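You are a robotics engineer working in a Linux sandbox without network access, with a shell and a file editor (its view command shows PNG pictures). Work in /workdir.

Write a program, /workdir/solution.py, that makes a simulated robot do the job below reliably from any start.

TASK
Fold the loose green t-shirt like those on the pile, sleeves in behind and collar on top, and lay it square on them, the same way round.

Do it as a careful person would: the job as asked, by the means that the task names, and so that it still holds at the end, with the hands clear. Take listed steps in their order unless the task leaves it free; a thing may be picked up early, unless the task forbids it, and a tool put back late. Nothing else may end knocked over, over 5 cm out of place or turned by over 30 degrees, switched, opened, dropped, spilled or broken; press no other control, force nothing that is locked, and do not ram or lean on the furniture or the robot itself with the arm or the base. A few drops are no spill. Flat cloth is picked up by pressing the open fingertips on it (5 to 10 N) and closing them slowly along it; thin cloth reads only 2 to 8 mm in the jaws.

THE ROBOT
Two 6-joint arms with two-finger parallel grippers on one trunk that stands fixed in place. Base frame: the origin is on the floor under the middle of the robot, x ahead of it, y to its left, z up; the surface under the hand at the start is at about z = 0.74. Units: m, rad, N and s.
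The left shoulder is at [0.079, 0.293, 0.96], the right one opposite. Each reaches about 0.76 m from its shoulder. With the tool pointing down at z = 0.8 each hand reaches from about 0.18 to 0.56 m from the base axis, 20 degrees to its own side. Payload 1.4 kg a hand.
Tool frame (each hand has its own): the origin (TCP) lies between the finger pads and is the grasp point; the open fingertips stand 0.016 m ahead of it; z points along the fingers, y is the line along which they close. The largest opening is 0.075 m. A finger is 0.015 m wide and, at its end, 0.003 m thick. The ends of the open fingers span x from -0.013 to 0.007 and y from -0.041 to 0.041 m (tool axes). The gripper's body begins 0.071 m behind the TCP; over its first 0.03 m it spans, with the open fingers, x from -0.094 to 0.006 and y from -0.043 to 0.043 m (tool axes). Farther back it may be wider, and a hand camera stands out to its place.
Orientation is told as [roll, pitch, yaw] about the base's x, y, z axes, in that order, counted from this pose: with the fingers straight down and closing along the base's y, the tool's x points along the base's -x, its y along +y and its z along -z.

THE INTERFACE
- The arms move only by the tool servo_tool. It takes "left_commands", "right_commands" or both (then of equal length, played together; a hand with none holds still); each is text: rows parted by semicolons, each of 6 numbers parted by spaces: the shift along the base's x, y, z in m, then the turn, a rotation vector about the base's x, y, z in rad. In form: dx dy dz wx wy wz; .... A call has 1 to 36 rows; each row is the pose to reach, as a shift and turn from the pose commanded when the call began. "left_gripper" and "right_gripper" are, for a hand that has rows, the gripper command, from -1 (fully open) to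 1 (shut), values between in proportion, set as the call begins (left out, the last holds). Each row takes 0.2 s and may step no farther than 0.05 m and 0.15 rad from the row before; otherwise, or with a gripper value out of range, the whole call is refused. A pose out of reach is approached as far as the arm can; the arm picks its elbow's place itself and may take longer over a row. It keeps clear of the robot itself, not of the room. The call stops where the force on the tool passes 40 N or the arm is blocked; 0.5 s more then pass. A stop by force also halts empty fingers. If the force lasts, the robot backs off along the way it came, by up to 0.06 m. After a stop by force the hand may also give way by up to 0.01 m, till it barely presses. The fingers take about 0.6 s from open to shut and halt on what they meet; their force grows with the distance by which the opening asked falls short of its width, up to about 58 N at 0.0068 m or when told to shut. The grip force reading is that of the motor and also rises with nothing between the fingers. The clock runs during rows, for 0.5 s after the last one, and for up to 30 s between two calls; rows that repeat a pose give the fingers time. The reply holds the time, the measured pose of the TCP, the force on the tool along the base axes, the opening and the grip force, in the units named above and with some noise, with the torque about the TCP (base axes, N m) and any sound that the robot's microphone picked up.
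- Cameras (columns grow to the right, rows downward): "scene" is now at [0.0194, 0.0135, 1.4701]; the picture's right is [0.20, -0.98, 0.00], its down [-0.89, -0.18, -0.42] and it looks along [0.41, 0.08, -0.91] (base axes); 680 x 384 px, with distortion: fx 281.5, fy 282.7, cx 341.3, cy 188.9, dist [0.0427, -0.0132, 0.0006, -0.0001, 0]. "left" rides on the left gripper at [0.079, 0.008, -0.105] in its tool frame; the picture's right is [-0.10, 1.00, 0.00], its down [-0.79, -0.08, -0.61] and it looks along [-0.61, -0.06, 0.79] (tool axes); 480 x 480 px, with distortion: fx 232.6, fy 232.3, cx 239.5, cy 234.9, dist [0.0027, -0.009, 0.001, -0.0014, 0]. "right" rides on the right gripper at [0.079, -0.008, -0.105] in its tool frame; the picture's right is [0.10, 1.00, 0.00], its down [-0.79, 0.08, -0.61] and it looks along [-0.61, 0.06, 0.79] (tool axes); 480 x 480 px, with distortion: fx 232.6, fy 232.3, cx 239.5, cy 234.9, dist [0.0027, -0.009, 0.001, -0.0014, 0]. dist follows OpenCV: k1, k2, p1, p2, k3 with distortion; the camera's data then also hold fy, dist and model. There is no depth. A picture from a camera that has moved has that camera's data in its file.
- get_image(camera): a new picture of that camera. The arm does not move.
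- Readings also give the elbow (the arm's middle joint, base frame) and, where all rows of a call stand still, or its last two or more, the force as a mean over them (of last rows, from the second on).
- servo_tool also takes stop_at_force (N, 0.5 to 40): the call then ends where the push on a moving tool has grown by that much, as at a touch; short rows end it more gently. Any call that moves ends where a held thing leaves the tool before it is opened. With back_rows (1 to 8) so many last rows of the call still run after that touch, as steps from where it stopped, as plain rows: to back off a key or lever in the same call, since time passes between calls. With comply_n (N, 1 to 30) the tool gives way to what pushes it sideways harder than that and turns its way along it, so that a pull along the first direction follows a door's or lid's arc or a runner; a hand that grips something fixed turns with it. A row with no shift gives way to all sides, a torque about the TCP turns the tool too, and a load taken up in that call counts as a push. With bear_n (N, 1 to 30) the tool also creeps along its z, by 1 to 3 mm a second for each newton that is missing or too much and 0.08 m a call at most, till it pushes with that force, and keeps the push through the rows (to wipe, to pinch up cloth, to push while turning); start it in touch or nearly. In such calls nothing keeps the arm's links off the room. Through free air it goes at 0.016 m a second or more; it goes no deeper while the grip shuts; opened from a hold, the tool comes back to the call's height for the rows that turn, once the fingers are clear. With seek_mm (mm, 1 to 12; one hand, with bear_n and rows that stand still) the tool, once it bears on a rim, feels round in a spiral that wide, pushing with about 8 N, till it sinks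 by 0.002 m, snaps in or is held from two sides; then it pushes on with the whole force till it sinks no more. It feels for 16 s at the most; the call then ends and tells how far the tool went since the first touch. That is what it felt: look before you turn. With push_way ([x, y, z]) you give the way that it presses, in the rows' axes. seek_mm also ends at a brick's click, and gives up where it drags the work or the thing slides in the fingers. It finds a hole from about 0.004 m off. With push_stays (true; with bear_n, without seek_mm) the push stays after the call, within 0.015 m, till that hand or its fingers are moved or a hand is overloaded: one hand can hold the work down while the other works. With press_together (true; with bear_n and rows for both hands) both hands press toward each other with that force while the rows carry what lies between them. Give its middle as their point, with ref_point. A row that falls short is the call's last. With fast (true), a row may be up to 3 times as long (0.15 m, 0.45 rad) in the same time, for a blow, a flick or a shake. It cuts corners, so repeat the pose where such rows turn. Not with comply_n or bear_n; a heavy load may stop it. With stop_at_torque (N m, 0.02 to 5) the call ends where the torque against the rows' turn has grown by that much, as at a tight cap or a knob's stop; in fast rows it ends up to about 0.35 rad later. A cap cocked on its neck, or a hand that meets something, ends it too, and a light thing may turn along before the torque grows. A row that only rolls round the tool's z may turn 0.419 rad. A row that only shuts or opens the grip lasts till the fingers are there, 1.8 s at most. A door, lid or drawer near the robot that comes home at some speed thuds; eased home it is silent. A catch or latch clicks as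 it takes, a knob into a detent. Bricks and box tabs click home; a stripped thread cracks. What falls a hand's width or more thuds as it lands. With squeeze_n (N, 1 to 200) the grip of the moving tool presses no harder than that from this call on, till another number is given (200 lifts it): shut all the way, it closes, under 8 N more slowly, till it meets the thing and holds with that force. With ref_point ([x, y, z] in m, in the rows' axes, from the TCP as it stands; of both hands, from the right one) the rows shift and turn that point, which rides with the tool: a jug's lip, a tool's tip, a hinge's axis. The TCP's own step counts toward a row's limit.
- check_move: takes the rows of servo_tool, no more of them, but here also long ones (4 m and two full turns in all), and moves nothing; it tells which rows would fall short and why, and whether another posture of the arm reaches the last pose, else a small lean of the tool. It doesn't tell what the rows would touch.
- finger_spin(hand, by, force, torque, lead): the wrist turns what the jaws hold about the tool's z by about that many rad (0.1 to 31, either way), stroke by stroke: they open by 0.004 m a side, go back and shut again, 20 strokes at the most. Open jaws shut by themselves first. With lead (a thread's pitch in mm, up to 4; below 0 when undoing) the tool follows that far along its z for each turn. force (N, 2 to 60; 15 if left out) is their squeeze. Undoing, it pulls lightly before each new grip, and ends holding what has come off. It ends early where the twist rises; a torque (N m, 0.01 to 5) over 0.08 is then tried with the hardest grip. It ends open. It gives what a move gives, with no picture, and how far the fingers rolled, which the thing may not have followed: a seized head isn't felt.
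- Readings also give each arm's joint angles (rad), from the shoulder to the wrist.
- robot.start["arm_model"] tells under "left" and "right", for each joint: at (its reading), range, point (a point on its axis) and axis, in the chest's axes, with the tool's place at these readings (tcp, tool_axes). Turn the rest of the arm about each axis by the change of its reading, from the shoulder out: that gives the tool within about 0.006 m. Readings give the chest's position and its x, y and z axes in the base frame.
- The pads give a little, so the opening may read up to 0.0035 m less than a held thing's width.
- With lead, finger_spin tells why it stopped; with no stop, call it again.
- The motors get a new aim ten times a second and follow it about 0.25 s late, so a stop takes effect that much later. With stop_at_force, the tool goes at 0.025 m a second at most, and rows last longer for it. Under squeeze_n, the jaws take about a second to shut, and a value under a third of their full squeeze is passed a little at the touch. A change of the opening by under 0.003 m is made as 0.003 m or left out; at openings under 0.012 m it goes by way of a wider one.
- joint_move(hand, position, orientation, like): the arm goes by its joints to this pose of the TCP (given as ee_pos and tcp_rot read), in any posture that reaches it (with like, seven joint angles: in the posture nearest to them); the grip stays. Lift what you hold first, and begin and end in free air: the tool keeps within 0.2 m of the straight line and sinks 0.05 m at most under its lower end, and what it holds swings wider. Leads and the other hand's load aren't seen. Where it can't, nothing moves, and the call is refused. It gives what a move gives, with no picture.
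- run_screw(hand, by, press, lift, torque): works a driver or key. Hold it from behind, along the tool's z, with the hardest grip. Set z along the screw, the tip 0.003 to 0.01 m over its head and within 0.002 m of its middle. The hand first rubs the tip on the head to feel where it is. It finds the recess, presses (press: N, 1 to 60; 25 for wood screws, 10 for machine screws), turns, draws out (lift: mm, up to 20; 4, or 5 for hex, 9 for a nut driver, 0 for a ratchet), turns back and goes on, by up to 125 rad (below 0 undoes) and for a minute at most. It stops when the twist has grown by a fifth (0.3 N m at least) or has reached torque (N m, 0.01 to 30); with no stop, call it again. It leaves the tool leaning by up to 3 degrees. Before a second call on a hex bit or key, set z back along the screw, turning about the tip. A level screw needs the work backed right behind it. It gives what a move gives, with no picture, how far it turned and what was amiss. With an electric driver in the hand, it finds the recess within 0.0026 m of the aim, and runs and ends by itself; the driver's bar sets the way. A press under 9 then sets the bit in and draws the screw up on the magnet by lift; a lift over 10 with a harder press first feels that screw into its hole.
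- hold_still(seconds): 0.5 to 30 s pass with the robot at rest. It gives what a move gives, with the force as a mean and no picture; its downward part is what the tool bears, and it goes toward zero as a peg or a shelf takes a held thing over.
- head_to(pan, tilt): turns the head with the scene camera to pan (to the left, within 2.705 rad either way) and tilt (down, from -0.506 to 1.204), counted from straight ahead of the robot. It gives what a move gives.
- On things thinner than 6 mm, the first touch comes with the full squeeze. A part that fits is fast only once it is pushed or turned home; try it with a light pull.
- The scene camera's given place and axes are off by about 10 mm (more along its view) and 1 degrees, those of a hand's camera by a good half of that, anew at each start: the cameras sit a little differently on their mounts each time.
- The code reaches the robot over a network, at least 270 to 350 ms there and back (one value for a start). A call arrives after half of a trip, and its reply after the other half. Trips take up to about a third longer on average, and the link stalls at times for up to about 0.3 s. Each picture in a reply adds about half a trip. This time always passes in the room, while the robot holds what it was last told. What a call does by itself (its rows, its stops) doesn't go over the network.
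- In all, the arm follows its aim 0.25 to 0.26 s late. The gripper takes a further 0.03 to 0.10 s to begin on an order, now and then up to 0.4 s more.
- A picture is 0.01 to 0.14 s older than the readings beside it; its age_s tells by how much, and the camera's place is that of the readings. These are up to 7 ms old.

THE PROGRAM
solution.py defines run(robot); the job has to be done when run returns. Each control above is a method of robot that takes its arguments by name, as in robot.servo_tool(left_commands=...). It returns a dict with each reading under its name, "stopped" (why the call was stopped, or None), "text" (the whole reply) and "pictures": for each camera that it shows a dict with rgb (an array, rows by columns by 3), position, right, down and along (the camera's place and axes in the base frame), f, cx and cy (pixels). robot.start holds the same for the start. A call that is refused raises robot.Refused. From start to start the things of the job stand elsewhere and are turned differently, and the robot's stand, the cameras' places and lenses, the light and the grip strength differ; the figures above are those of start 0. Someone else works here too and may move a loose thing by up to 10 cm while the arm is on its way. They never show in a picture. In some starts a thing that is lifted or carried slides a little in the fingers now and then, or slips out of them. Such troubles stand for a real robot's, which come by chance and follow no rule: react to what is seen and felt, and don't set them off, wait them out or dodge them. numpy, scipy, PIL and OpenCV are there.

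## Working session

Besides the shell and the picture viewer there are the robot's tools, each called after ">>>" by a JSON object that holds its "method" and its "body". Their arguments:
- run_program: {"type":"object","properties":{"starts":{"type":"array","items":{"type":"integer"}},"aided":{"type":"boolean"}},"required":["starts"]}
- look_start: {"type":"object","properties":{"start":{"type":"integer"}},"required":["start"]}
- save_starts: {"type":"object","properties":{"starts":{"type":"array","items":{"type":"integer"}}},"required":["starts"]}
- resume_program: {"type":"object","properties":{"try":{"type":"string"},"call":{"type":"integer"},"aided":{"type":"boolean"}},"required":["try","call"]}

Start 0 reads:
time_s: 0.0
left_ee_pos: [0.3486, 0.1844, 0.9528]
left_tcp_rot: [-0.007, 0.0, -0.005]
left_force: [-0.3, 0.1, -0.6]
left_wrist_torque: [0.02, -0.02, 0.0]
left_finger_gap: 0.0751
left_gripper_force: 0.1
left_joint angles: [0.332, 0.307, 0.0, 1.578, 1.255, 1.564, 0.328]
left_elbow: [0.1541, 0.2669, 1.2118]
right_ee_pos: [0.3075, -0.127, 1.0088]
right_tcp_rot: [0.001, 0.005, 0.005]
right_force: [0.6, 0.1, 0.8]
right_wrist_torque: [0.02, -0.02, -0.01]
right_finger_gap: 0.0751
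right_gripper_force: 0.1
right_joint angles: [0.534, 0.269, 0.0, 1.405, 1.471, 1.566, 0.529]
right_elbow: [0.1381, -0.2539, 1.214]
chest position: [0.0001, 0.0001, 0.9599]
chest axes: [[1.0, -0.0004, 0.0], [0.0004, 1.0, 0.0], [0.0, 0.0, 1.0]]
head pan, tilt: [0.204, 1.138]
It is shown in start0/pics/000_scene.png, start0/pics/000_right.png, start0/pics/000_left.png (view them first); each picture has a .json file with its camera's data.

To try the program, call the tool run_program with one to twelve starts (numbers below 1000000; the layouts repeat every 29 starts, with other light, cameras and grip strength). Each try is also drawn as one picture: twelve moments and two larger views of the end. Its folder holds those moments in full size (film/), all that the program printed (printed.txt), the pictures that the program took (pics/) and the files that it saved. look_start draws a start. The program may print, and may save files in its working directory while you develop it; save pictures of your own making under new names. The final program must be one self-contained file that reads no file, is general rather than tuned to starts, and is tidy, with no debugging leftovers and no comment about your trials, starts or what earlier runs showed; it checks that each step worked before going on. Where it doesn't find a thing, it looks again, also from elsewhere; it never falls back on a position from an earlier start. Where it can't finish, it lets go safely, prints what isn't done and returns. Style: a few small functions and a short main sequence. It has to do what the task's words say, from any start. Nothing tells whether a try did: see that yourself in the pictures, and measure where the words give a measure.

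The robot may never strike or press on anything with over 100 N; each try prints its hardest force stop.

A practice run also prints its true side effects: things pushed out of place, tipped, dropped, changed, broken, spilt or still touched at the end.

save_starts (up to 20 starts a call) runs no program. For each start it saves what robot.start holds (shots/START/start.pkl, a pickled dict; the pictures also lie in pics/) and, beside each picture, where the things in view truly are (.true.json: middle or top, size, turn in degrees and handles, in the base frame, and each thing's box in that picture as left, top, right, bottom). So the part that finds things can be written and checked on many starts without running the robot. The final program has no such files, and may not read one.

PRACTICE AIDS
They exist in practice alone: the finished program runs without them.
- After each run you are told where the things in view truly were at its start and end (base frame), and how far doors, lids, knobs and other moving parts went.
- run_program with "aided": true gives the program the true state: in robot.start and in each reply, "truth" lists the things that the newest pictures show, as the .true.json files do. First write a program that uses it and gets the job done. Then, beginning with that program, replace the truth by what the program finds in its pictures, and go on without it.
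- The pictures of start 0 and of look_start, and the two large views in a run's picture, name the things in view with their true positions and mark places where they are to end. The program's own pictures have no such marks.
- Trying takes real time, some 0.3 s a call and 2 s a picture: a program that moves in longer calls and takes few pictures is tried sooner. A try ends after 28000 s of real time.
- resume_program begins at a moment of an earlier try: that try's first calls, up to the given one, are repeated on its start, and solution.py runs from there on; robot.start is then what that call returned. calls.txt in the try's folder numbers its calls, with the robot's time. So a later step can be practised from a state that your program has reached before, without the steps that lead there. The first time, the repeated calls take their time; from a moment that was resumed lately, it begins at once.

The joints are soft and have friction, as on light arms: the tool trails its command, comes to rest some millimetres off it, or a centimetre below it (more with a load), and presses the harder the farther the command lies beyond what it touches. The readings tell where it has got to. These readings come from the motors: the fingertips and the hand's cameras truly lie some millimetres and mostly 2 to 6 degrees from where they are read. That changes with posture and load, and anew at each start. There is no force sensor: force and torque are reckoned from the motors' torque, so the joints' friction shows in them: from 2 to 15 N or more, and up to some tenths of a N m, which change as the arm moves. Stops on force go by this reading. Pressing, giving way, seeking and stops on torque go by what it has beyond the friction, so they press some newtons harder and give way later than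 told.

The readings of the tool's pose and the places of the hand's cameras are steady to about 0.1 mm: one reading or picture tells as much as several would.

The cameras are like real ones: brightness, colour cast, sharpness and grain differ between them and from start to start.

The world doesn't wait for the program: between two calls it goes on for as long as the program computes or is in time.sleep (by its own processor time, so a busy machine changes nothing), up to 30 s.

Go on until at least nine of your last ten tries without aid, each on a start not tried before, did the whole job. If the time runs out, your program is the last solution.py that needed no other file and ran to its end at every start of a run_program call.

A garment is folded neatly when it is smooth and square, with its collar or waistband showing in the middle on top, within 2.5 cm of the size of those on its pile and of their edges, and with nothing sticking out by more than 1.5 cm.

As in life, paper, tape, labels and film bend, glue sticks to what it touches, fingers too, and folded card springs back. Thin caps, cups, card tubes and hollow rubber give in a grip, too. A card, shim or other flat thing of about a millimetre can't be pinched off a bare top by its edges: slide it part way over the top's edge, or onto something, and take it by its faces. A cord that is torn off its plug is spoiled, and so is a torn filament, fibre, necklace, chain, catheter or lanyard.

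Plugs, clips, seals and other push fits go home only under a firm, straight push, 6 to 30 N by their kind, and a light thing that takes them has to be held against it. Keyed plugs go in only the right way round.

```bash
cd /workdir; ls -laR . | head -50; cat start0/pics/*.json; nproc; free -g; python3 -V; pip list 2>/dev/null
```

```text
.:
total 16
drwxr-xr-x  4 agent agent 4096 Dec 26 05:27 .
drwxr-xr-x 22 root  root  4096 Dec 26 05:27 ..
drwxr-xr-x  2 agent agent 4096 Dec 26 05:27 pics
drwxr-xr-x  3 agent agent 4096 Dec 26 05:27 start0

./pics:
total 8
drwxr-xr-x 2 agent agent 4096 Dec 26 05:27 .
drwxr-xr-x 4 agent agent 4096 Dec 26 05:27 ..

./start0:
total 12
drwxr-xr-x 3 agent agent 4096 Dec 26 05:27 .
drwxr-xr-x 4 agent agent 4096 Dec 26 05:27 ..
drwxr-xr-x 2 agent agent 4096 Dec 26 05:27 pics

./start0/pics:
total 828
drwxr-xr-x 2 agent agent   4096 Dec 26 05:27 .
drwxr-xr-x 3 agent agent   4096 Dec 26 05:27 ..
-rw-r--r-- 1 agent agent    275 Jan  1  1970 000_left.json
-rw-r--r-- 1 agent agent 253700 Jan  1  1970 000_left.png
-rw-r--r-- 1 agent agent    275 Jan  1  1970 000_right.json
-rw-r--r-- 1 agent agent 244453 Jan  1  1970 000_right.png
-rw-r--r-- 1 agent agent    276 Jan  1  1970 000_scene.json
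-rw-r--r-- 1 agent agent 325783 Jan  1  1970 000_scene.png
{"position": [0.2688, 0.193, 1.0579], "right": [0.1034, 0.9946, -0.0072], "down": [0.7868, -0.0773, 0.6123], "along": [0.6084, -0.069, -0.7906], "f": 232.6, "cx": 239.5, "cy": 234.9, "fy": 232.3, "dist": [0.0027, -0.009, 0.001, -0.0014, 0], "model": "radial", "age_s": 0.024}{"position": [0.2285, -0.1352, 1.1146], "right": [-0.1011, 0.9949, 0.0027], "down": [0.7908, 0.0787, 0.607], "along": [0.6036, 0.0636, -0.7947], "f": 232.6, "cx": 239.5, "cy": 234.9, "fy": 232.3, "dist": [0.0027, -0.009, 0.001, -0.0014, 0], "model": "radial", "age_s": 0.031}{"position": [0.0194, 0.0135, 1.4701], "right": [0.2021, -0.9794, 0.0], "down": [-0.8892, -0.1835, -0.4191], "along": [0.4104, 0.0847, -0.908], "f": 281.5, "cx": 341.3, "cy": 188.9, "fy": 282.7, "dist": [0.0427, -0.0132, 0.0006, -0.0001, 0], "model": "radial", "age_s": 0.027}2
               total        used        free      shared  buff/cache   available
Mem:               3           0           3           0           0           3
Swap:              0           0           0
Python 3.13.15
```

View /workdir/start0/pics/000_scene.png

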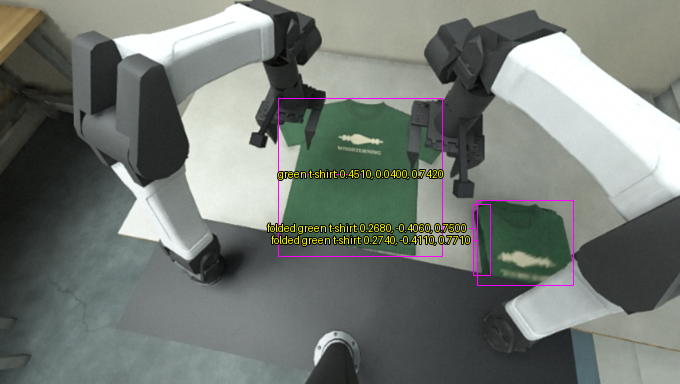

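View /workdir/start0/pics/000_right.png

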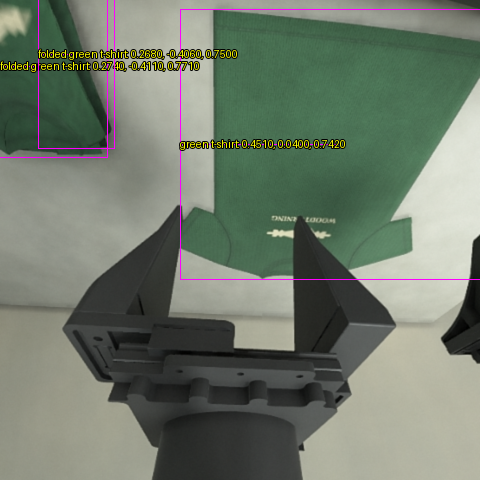

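View /workdir/start0/pics/000_left.png

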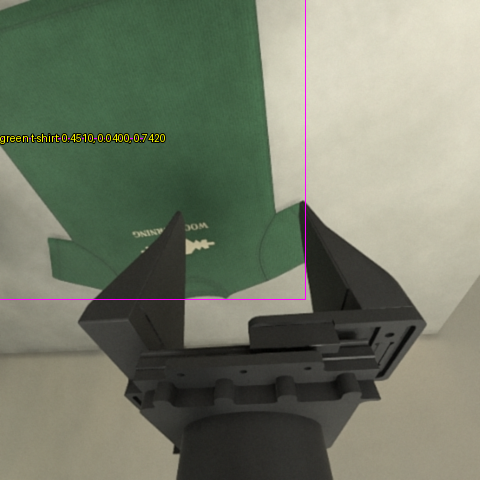

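>>> {"method": "save_starts", "body": {"starts": [0,1,2,3,4,5,6,7,8,9,10,11,12,13,14]}}

```text
shots/0: start.pkl, pics/000_scene.true.json, pics/000_right.true.json, pics/000_left.true.json
shots/1: start.pkl, pics/000_scene.true.json, pics/000_right.true.json, pics/000_left.true.json
shots/2: start.pkl, pics/000_scene.true.json, pics/000_right.true.json, pics/000_left.true.json
shots/3: start.pkl, pics/000_scene.true.json, pics/000_right.true.json, pics/000_left.true.json
shots/4: start.pkl, pics/000_scene.true.json, pics/000_right.true.json, pics/000_left.true.json
shots/5: start.pkl, pics/000_scene.true.json, pics/000_right.true.json, pics/000_left.true.json
shots/6: start.pkl, pics/000_scene.true.json, pics/000_right.true.json, pics/000_left.true.json
shots/7: start.pkl, pics/000_scene.true.json, pics/000_right.true.json, pics/000_left.true.json
shots/8: start.pkl, pics/000_scene.true.json, pics/000_right.true.json, pics/000_left.true.json
shots/9: start.pkl, pics/000_scene.true.json, pics/000_right.true.json, pics/000_left.true.json
shots/10: start.pkl, pics/000_scene.true.json, pics/000_right.true.json, pics/000_left.true.json
shots/11: start.pkl, pics/000_scene.true.json, pics/000_right.true.json, pics/000_left.true.json
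shots/12: start.pkl, pics/000_scene.true.json, pics/000_right.true.json, pics/000_left.true.json
shots/13: start.pkl, pics/000_scene.true.json, pics/000_right.true.json, pics/000_left.true.json
shots/14: start.pkl, pics/000_scene.true.json, pics/000_right.true.json, pics/000_left.true.json
```

>>> {"method": "look_start", "body": {"start": 1}}

```text
time_s: 0.0
left_ee_pos: [0.3435, 0.2609, 0.9836]
left_tcp_rot: [0.005, -0.004, -0.003]
left_force: [-0.5, -0.1, -0.4]
left_wrist_torque: [-0.01, 0.02, 0.0]
left_finger_gap: 0.0751
left_gripper_force: 0.1
left_joint angles: [0.122, 0.216, 0.0, 1.569, 1.351, 1.576, 0.119]
left_elbow: [0.1359, 0.291, 1.218]
right_ee_pos: [0.3213, -0.0901, 0.9527]
right_tcp_rot: [0.005, 0.0, 0.003]
right_force: [0.0, 0.1, -0.1]
right_wrist_torque: [0.02, 0.02, 0.0]
right_finger_gap: 0.0751
right_gripper_force: 0.0
right_joint angles: [0.6, 0.38, 0.0, 1.478, 1.279, 1.566, 0.597]
right_elbow: [0.1569, -0.233, 1.205]
chest position: [-0.0002, 0.0, 0.9599]
chest axes: [[1.0, 0.0, 0.0], [0.0, 1.0, 0.0], [0.0, 0.0, 1.0]]
head pan, tilt: [0.368, 1.112]
pictures: runs/002_start1/pics/000_scene.png, runs/002_start1/pics/000_right.png, runs/002_start1/pics/000_left.png
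```

>>> {"method": "save_starts", "body": {"starts": [15,16,17,18,19,20,21,22,23,24,25,26,27,28]}}

```text
shots/15: start.pkl, pics/000_scene.true.json, pics/000_right.true.json, pics/000_left.true.json
shots/16: start.pkl, pics/000_scene.true.json, pics/000_right.true.json, pics/000_left.true.json
shots/17: start.pkl, pics/000_scene.true.json, pics/000_right.true.json, pics/000_left.true.json
shots/18: start.pkl, pics/000_scene.true.json, pics/000_right.true.json, pics/000_left.true.json
shots/19: start.pkl, pics/000_scene.true.json, pics/000_right.true.json, pics/000_left.true.json
shots/20: start.pkl, pics/000_scene.true.json, pics/000_right.true.json, pics/000_left.true.json
shots/21: start.pkl, pics/000_scene.true.json, pics/000_right.true.json, pics/000_left.true.json
shots/22: start.pkl, pics/000_scene.true.json, pics/000_right.true.json, pics/000_left.true.json
shots/23: start.pkl, pics/000_scene.true.json, pics/000_right.true.json, pics/000_left.true.json
shots/24: start.pkl, pics/000_scene.true.json, pics/000_right.true.json, pics/000_left.true.json
shots/25: start.pkl, pics/000_scene.true.json, pics/000_right.true.json, pics/000_left.true.json
shots/26: start.pkl, pics/000_scene.true.json, pics/000_right.true.json, pics/000_left.true.json
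shots/27: start.pkl, pics/000_scene.true.json, pics/000_right.true.json, pics/000_left.true.json
shots/28: start.pkl, pics/000_scene.true.json, pics/000_right.true.json, pics/000_left.true.json
```

```bash
cd /workdir; cat shots/0/pics/000_scene.true.json; echo; cat shots/1/pics/000_scene.true.json; python3 -c "
import pickle
d=pickle.load(open('shots/0/start.pkl','rb'))
for k,v in d.items():
    if k=='pictures':
        for c,p in v.items(): print(c,{a:(b if a!='rgb' else b.shape) for a,b in p.items()})
    else: print(k,v)
"; python3 -c "
import numpy,scipy,cv2,PIL;print(numpy.__version__,scipy.__version__,cv2.__version__,PIL.__version__)
import matplotlib"
```

```text
{"time_s": 0.0, "things": [{"name": "green t-shirt", "centre": [0.451, 0.04, 0.742], "corners": [[0.201, -0.155, 0.743], [0.591, -0.227, 0.743], [0.564, 0.321, 0.743], [0.183, 0.209, 0.742]], "top_z": 0.748, "own_corners": [[0.183, 0.209, 0.742], [0.201, -0.155, 0.743], [0.591, -0.227, 0.743], [0.564, 0.321, 0.743]], "lies_open": 1.0, "neck": [0.675, 0.052, 0.742], "box": [278, 98, 442, 256]}, {"name": "folded green t-shirt", "centre": [0.274, -0.411, 0.771], "size": [0.215, 0.244, 0.021], "yaw": -86.0, "tilt": 0, "foot_top_z": [0.761, 0.781], "box": [477, 200, 573, 285]}, {"name": "folded green t-shirt", "centre": [0.268, -0.406, 0.75], "size": [0.215, 0.244, 0.021], "yaw": -88.0, "tilt": 0, "foot_top_z": [0.74, 0.761], "box": [473, 204, 490, 275]}]}
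{"time_s": 0.0, "things": [{"name": "green t-shirt", "centre": [0.553, 0.142, 0.742], "corners": [[0.308, -0.06, 0.743], [0.7, -0.122, 0.743], [0.659, 0.425, 0.743], [0.28, 0.304, 0.742]], "top_z": 0.748, "own_corners": [[0.28, 0.304, 0.742], [0.308, -0.06, 0.743], [0.7, -0.122, 0.743], [0.659, 0.425, 0.743]], "lies_open": 1.0, "neck": [0.776, 0.158, 0.742], "box": [281, 75, 466, 230]}, {"name": "folded green t-shirt", "centre": [0.444, -0.317, 0.771], "size": [0.215, 0.244, 0.021], "yaw": -94.0, "tilt": 0, "foot_top_z": [0.761, 0.781], "box": [481, 166, 578, 268]}, {"name": "folded green t-shirt", "centre": [0.438, -0.311, 0.75], "size": [0.215, 0.244, 0.021], "yaw": -97.0, "tilt": 0, "foot_top_z": [0.74, 0.761], "box": [474, 200, 554, 272]}]}stopped None
text time_s: 0.0
left_ee_pos: [0.3486, 0.1844, 0.9528]
left_tcp_rot: [-0.007, 0.0, -0.005]
left_force: [-0.3, 0.1, -0.6]
left_wrist_torque: [0.02, -0.02, 0.0]
left_finger_gap: 0.0751
left_gripper_force: 0.1
left_joint angles: [0.332, 0.307, 0.0, 1.578, 1.255, 1.564, 0.328]
left_elbow: [0.1541, 0.2669, 1.2118]
right_ee_pos: [0.3075, -0.127, 1.0088]
right_tcp_rot: [0.001, 0.005, 0.005]
right_force: [0.6, 0.1, 0.8]
right_wrist_torque: [0.02, -0.02, -0.01]
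right_finger_gap: 0.0751
right_gripper_force: 0.1
right_joint angles: [0.534, 0.269, 0.0, 1.405, 1.471, 1.566, 0.529]
right_elbow: [0.1381, -0.2539, 1.214]
chest position: [0.0001, 0.0001, 0.9599]
chest axes: [[1.0, -0.0004, 0.0], [0.0004, 1.0, 0.0], [0.0, 0.0, 1.0]]
head pan, tilt: [0.204, 1.138]
time_s 0.0
left_ee_pos [0.3486, 0.1844, 0.9528]
left_tcp_rot [-0.007, 0.0, -0.005]
left_force [-0.3, 0.1, -0.6]
left_wrist_torque [0.02, -0.02, 0.0]
left_finger_gap 0.0751
left_gripper_force 0.1
left_joint angles [0.332, 0.307, 0.0, 1.578, 1.255, 1.564, 0.328]
left_elbow [0.1541, 0.2669, 1.2118]
right_ee_pos [0.3075, -0.127, 1.0088]
right_tcp_rot [0.001, 0.005, 0.005]
right_force [0.6, 0.1, 0.8]
right_wrist_torque [0.02, -0.02, -0.01]
right_finger_gap 0.0751
right_gripper_force 0.1
right_joint angles [0.534, 0.269, 0.0, 1.405, 1.471, 1.566, 0.529]
right_elbow [0.1381, -0.2539, 1.214]
chest position [0.0001, 0.0001, 0.9599]
chest axes [[1.0, -0.0004, 0.0], [0.0004, 1.0, 0.0], [0.0, 0.0, 1.0]]
head pan, tilt [0.204, 1.138]
scene {'position': array([0.0194, 0.0135, 1.4701]), 'right': array([ 0.2021, -0.9794,  0.    ]), 'down': array([-0.8892, -0.1835, -0.4191]), 'along': array([ 0.4104,  0.0847, -0.908 ]), 'f': 281.5, 'cx': 341.3, 'cy': 188.9, 'fy': 282.7, 'dist': array([ 0.0427, -0.0132,  0.0006, -0.0001,  0.    ]), 'model': 'radial', 'age_s': 0.027, 'rgb': (384, 680, 3)}
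right {'position': array([ 0.2285, -0.1352,  1.1146]), 'right': array([-0.1011,  0.9949,  0.0027]), 'down': array([0.7908, 0.0787, 0.607 ]), 'along': array([ 0.6036,  0.0636, -0.7947]), 'f': 232.6, 'cx': 239.5, 'cy': 234.9, 'fy': 232.3, 'dist': array([ 0.0027, -0.009 ,  0.001 , -0.0014,  0.    ]), 'model': 'radial', 'age_s': 0.031, 'rgb': (480, 480, 3)}
left {'position': array([0.2688, 0.193 , 1.0579]), 'right': array([ 0.1034,  0.9946, -0.0072]), 'down': array([ 0.7868, -0.0773,  0.6123]), 'along': array([ 0.6084, -0.069 , -0.7906]), 'f': 232.6, 'cx': 239.5, 'cy': 234.9, 'fy': 232.3, 'dist': array([ 0.0027, -0.009 ,  0.001 , -0.0014,  0.    ]), 'model': 'radial', 'age_s': 0.024, 'rgb': (480, 480, 3)}
arm_model {'left': {'at': [0.33196, 0.30718, 0.0, 1.57743, 1.25402, 1.56434, 0.32742], 'range': [[-2.58309, 3.01942], [-1.53589, 2.05949], [0.0, 0.0], [0.03491, 3.05433], [-1.53589, 1.53589], [0.03491, 3.10669], [-2.05949, 2.05949]], 'point': [[0.06, 0.3, -0.0409], [0.0789, 0.2935, 0.0], [0.0789, 0.2935, 0.0], [0.1544, 0.2674, 0.2516], [0.3922, 0.1855, 0.2331], [0.4297, 0.1725, 0.1592], [0.3924, 0.1852, 0.1238]], 'axis': [[0.0, 0.0, -1.0], [0.3259, 0.9454, 0.0], [0.0, 0.0, 0.0], [0.3259, 0.9454, 0.0], [0.3259, 0.9454, 0.0], [0.9454, -0.3259, 0.0031], [-0.0008, 0.0071, 1.0]], 'slides': [False, False, False, False, False, False, False], 'tcp': [0.3485, 0.1844, -0.0072], 'tool_axes': [[-1.0, 0.0045, -0.0008], [0.0045, 1.0, -0.0071], [0.0008, -0.0071, -1.0]]}, 'right': {'at': [0.53407, 0.2693, 0.0, 1.40464, 1.47149, 1.56643, 0.52883], 'range': [[-2.58309, 3.01942], [-1.53589, 2.05949], [0.0, 0.0], [0.03491, 3.05433], [-1.53589, 1.53589], [0.03491, 3.10669], [-2.05949, 2.05949]], 'point': [[0.06, -0.3, -0.0409], [0.0772, -0.2898, 0.0], [0.0772, -0.2898, 0.0], [0.1377, -0.254, 0.2545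], [0.3527, -0.1268, 0.2889], [0.3865, -0.1069, 0.2148], [0.3523, -0.1269, 0.1796]], 'axis': [[0.0, 0.0, 1.0], [-0.5091, 0.8607, 0.0], [0.0, 0.0, 0.0], [-0.5091, 0.8607, 0.0], [-0.5091, 0.8607, 0.0], [-0.8607, -0.5091, 0.0039], [-0.0056, 0.0018, -1.0]], 'slides': [False, False, False, False, False, False, False], 'tcp': [0.3076, -0.1269, 0.0489], 'tool_axes': [[-1.0, -0.0052, 0.0056], [-0.0052, 1.0, 0.0019], [-0.0056, 0.0018, -1.0]]}}
2.3.5 1.16.1 4.12.0 12.3.0Traceback (most recent call last):
  File "<string>", line 3, in <module>
    import matplotlib
ModuleNotFoundError: No module named 'matplotlib'
```

```bash
cd /workdir; mkdir -p dev; cat > dev/sheet.py <<'E'
import pickle,json,numpy as np,cv2
ims=[]
for s in range(29):
    d=pickle.load(open(f'shots/{s}/start.pkl','rb'))
    t=json.load(open(f'shots/{s}/pics/000_scene.true.json'))['things']
    im=d['pictures']['scene']['rgb'][:,:,::-1].copy()
    cv2.putText(im,str(s),(10,30),0,1,(0,0,255),2)
    ims.append(im)
    out=f'{s}: '
    for th in t:
        if 'neck' in th:
            c=np.array(th['own_corners']);n=np.array(th['neck']);hm=(c[0]+c[1])/2
            v=n-hm
            out+=f"shirt c={th['centre']} ang={np.degrees(np.arctan2(v[1],v[0])):.0f} L={np.linalg.norm(v):.3f} W={np.linalg.norm(c[0]-c[1]):.3f} S={np.linalg.norm(c[2]-c[3]):.3f} hem={hm[:2].round(3)} neck={n[:2]}| "
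        else: out+=f"\n      {th['name']} {th['centre']} {th.get('size')} {th.get('yaw')}"
    print(out, d['head pan, tilt'])
ims.append(ims[0]*0)
for k in range(0,30,6):
    g=np.vstack([np.hstack(ims[k+2*i:k+2*i+2]) for i in range(3)])
    cv2.imwrite(f'dev/sheet{k//6}.png',g)
E
python3 dev/sheet.py
```

```text
0: shirt c=[0.451, 0.04, 0.742] ang=3 L=0.484 W=0.364 S=0.549 hem=[0.192 0.027] neck=[0.675 0.052]| 
      folded green t-shirt [0.274, -0.411, 0.771] [0.215, 0.244, 0.021] -86.0
      folded green t-shirt [0.268, -0.406, 0.75] [0.215, 0.244, 0.021] -88.0 [0.204, 1.138]
1: shirt c=[0.553, 0.142, 0.742] ang=4 L=0.483 W=0.365 S=0.549 hem=[0.294 0.122] neck=[0.776 0.158]| 
      folded green t-shirt [0.444, -0.317, 0.771] [0.215, 0.244, 0.021] -94.0
      folded green t-shirt [0.438, -0.311, 0.75] [0.215, 0.244, 0.021] -97.0 [0.368, 1.112]
2: shirt c=[0.479, 0.176, 0.742] ang=10 L=0.485 W=0.366 S=0.549 hem=[0.223 0.131] neck=[0.7   0.216]| 
      folded green t-shirt [0.428, -0.303, 0.771] [0.215, 0.244, 0.021] -77.0
      folded green t-shirt [0.421, -0.299, 0.75] [0.215, 0.244, 0.021] -79.0 [0.817, 1.178]
3: shirt c=[0.448, 0.156, 0.742] ang=2 L=0.483 W=0.364 S=0.549 hem=[0.189 0.145] neck=[0.672 0.166]| 
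      folded green t-shirt [0.418, -0.345, 0.771] [0.215, 0.244, 0.021] -89.0
      folded green t-shirt [0.412, -0.339, 0.75] [0.215, 0.244, 0.021] -91.0 [0.377, 1.199]
4: shirt c=[0.513, -0.018, 0.742] ang=2 L=0.484 W=0.364 S=0.548 hem=[ 0.254 -0.026] neck=[ 0.737 -0.011]| 
      folded green t-shirt [0.427, -0.472, 0.771] [0.215, 0.244, 0.021] -69.0
      folded green t-shirt [0.419, -0.469, 0.75] [0.215, 0.244, 0.021] -71.0 [-0.044, 1.117]
5: shirt c=[0.555, 0.172, 0.742] ang=-10 L=0.484 W=0.364 S=0.549 hem=[0.299 0.216] neck=[0.776 0.135]| 
      folded green t-shirt [0.416, -0.337, 0.771] [0.215, 0.244, 0.021] -77.0
      folded green t-shirt [0.409, -0.333, 0.75] [0.215, 0.244, 0.021] -80.0 [0.218, 1.087]
6: shirt c=[0.486, 0.037, 0.742] ang=13 L=0.483 W=0.365 S=0.548 hem=[ 0.232 -0.02 ] neck=[0.704 0.086]| 
      folded green t-shirt [0.365, -0.396, 0.771] [0.215, 0.244, 0.021] -60.0
      folded green t-shirt [0.357, -0.394, 0.75] [0.215, 0.244, 0.021] -63.0 [0.033, 1.14]
7: shirt c=[0.555, 0.085, 0.742] ang=4 L=0.484 W=0.365 S=0.549 hem=[0.296 0.069] neck=[0.779 0.099]| 
      folded green t-shirt [0.423, -0.335, 0.771] [0.215, 0.244, 0.021] -77.0
      folded green t-shirt [0.416, -0.331, 0.75] [0.215, 0.244, 0.021] -80.0 [0.539, 1.143]
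8: shirt c=[0.469, 0.054, 0.742] ang=-2 L=0.484 W=0.364 S=0.548 hem=[0.21  0.061] neck=[0.693 0.047]| 
      folded green t-shirt [0.398, -0.412, 0.771] [0.215, 0.244, 0.021] -60.0
      folded green t-shirt [0.39, -0.41, 0.75] [0.215, 0.244, 0.021] -63.0 [0.18, 1.066]
9: shirt c=[0.465, 0.067, 0.742] ang=6 L=0.484 W=0.365 S=0.549 hem=[0.207 0.039] neck=[0.688 0.092]| 
      folded green t-shirt [0.316, -0.299, 0.771] [0.215, 0.244, 0.021] -95.0
      folded green t-shirt [0.311, -0.293, 0.75] [0.215, 0.244, 0.021] -97.0 [0.251, 1.075]
10: shirt c=[0.493, 0.094, 0.742] ang=10 L=0.484 W=0.366 S=0.549 hem=[0.237 0.049] neck=[0.713 0.134]| 
      folded green t-shirt [0.402, -0.302, 0.771] [0.215, 0.244, 0.021] -84.0
      folded green t-shirt [0.396, -0.297, 0.75] [0.215, 0.244, 0.021] -87.0 [0.377, 1.187]
11: shirt c=[0.487, 0.067, 0.742] ang=5 L=0.483 W=0.364 S=0.548 hem=[0.228 0.044] neck=[0.71  0.087]| 
      folded green t-shirt [0.328, -0.374, 0.771] [0.215, 0.244, 0.021] -56.0
      folded green t-shirt [0.32, -0.373, 0.75] [0.215, 0.244, 0.021] -58.0 [0.283, 1.199]
12: shirt c=[0.519, 0.158, 0.742] ang=8 L=0.484 W=0.365 S=0.549 hem=[0.262 0.122] neck=[0.741 0.19 ]| 
      folded green t-shirt [0.464, -0.288, 0.771] [0.215, 0.244, 0.021] -107.0
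      folded green t-shirt [0.46, -0.281, 0.75] [0.215, 0.244, 0.021] -109.0 [0.56, 1.157]
13: shirt c=[0.475, -0.047, 0.742] ang=12 L=0.484 W=0.365 S=0.549 hem=[ 0.221 -0.103] neck=[0.694 0.   ]| 
      folded green t-shirt [0.288, -0.448, 0.771] [0.215, 0.244, 0.021] -90.0
      folded green t-shirt [0.282, -0.443, 0.75] [0.215, 0.244, 0.021] -93.0 [0.044, 1.196]
14: shirt c=[0.47, -0.07, 0.742] ang=3 L=0.484 W=0.364 S=0.549 hem=[ 0.211 -0.083] neck=[ 0.694 -0.058]| 
      folded green t-shirt [0.36, -0.545, 0.771] [0.215, 0.244, 0.021] -101.0
      folded green t-shirt [0.355, -0.538, 0.75] [0.215, 0.244, 0.021] -104.0 [0.091, 1.173]
15: shirt c=[0.502, 0.075, 0.742] ang=5 L=0.484 W=0.364 S=0.549 hem=[0.244 0.05 ] neck=[0.725 0.095]| 
      folded green t-shirt [0.395, -0.311, 0.771] [0.215, 0.244, 0.021] -107.0
      folded green t-shirt [0.391, -0.304, 0.75] [0.215, 0.244, 0.021] -110.0 [0.04, 1.14]
16: shirt c=[0.504, 0.1, 0.742] ang=8 L=0.484 W=0.364 S=0.548 hem=[0.247 0.064] neck=[0.726 0.131]| 
      folded green t-shirt [0.424, -0.391, 0.771] [0.215, 0.244, 0.021] -99.0
      folded green t-shirt [0.419, -0.385, 0.75] [0.215, 0.244, 0.021] -101.0 [0.677, 1.152]
17: shirt c=[0.551, 0.081, 0.742] ang=7 L=0.483 W=0.365 S=0.548 hem=[0.294 0.048] neck=[0.773 0.11 ]| 
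      folded green t-shirt [0.4, -0.306, 0.771] [0.215, 0.244, 0.021] -97.0
      folded green t-shirt [0.395, -0.3, 0.75] [0.215, 0.244, 0.021] -100.0 [0.25, 1.075]
18: shirt c=[0.457, 0.045, 0.742] ang=1 L=0.484 W=0.365 S=0.549 hem=[0.198 0.039] neck=[0.681 0.051]| 
      folded green t-shirt [0.295, -0.428, 0.771] [0.215, 0.244, 0.021] -68.0
      folded green t-shirt [0.287, -0.425, 0.75] [0.215, 0.244, 0.021] -71.0 [0.267, 1.155]
19: shirt c=[0.456, 0.066, 0.742] ang=2 L=0.484 W=0.365 S=0.549 hem=[0.196 0.055] neck=[0.68  0.075]| 
      folded green t-shirt [0.378, -0.414, 0.771] [0.215, 0.244, 0.021] -111.0
      folded green t-shirt [0.374, -0.406, 0.75] [0.215, 0.244, 0.021] -114.0 [0.086, 1.145]
20: shirt c=[0.472, 0.137, 0.742] ang=9 L=0.483 W=0.364 S=0.549 hem=[0.216 0.097] neck=[0.693 0.172]| 
      folded green t-shirt [0.472, -0.345, 0.771] [0.215, 0.244, 0.021] -94.0
      folded green t-shirt [0.467, -0.339, 0.75] [0.215, 0.244, 0.021] -97.0 [0.464, 1.192]
21: shirt c=[0.471, 0.13, 0.742] ang=11 L=0.484 W=0.365 S=0.549 hem=[0.216 0.08 ] neck=[0.691 0.172]| 
      folded green t-shirt [0.309, -0.29, 0.771] [0.215, 0.244, 0.021] -81.0
      folded green t-shirt [0.302, -0.285, 0.75] [0.215, 0.244, 0.021] -83.0 [0.349, 1.176]
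22: shirt c=[0.446, 0.082, 0.742] ang=-6 L=0.484 W=0.365 S=0.549 hem=[0.188 0.106] neck=[0.669 0.06 ]| 
      folded green t-shirt [0.355, -0.37, 0.771] [0.215, 0.244, 0.021] -80.0
      folded green t-shirt [0.348, -0.366, 0.75] [0.215, 0.244, 0.021] -83.0 [0.229, 1.201]
23: shirt c=[0.516, 0.067, 0.742] ang=7 L=0.483 W=0.365 S=0.548 hem=[0.258 0.034] neck=[0.738 0.095]| 
      folded green t-shirt [0.46, -0.434, 0.771] [0.215, 0.244, 0.021] -80.0
      folded green t-shirt [0.453, -0.43, 0.75] [0.215, 0.244, 0.021] -83.0 [0.302, 1.052]
24: shirt c=[0.495, 0.101, 0.742] ang=7 L=0.484 W=0.365 S=0.549 hem=[0.237 0.069] neck=[0.717 0.128]| 
      folded green t-shirt [0.411, -0.358, 0.771] [0.215, 0.244, 0.021] -91.0
      folded green t-shirt [0.405, -0.352, 0.75] [0.215, 0.244, 0.021] -94.0 [0.855, 1.108]
25: shirt c=[0.448, 0.077, 0.742] ang=4 L=0.483 W=0.365 S=0.548 hem=[0.189 0.058] neck=[0.671 0.093]| 
      folded green t-shirt [0.317, -0.401, 0.771] [0.215, 0.244, 0.021] -95.0
      folded green t-shirt [0.312, -0.395, 0.75] [0.215, 0.244, 0.021] -98.0 [0.218, 1.154]
26: shirt c=[0.46, 0.102, 0.742] ang=12 L=0.484 W=0.365 S=0.549 hem=[0.207 0.046] neck=[0.679 0.15 ]| 
      folded green t-shirt [0.311, -0.365, 0.771] [0.215, 0.244, 0.021] -71.0
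      folded green t-shirt [0.304, -0.362, 0.75] [0.215, 0.244, 0.021] -74.0 [0.562, 1.251]
27: shirt c=[0.464, 0.091, 0.742] ang=6 L=0.484 W=0.364 S=0.548 hem=[0.206 0.063] neck=[0.687 0.115]| 
      folded green t-shirt [0.358, -0.348, 0.771] [0.215, 0.244, 0.021] -102.0
      folded green t-shirt [0.353, -0.341, 0.75] [0.215, 0.244, 0.021] -104.0 [-0.012, 1.201]
28: shirt c=[0.455, 0.061, 0.742] ang=4 L=0.484 W=0.364 S=0.549 hem=[0.196 0.044] neck=[0.679 0.077]| 
      folded green t-shirt [0.405, -0.43, 0.771] [0.215, 0.244, 0.021] -69.0
      folded green t-shirt [0.397, -0.427, 0.75] [0.215, 0.244, 0.021] -71.0 [0.295, 1.124]
```

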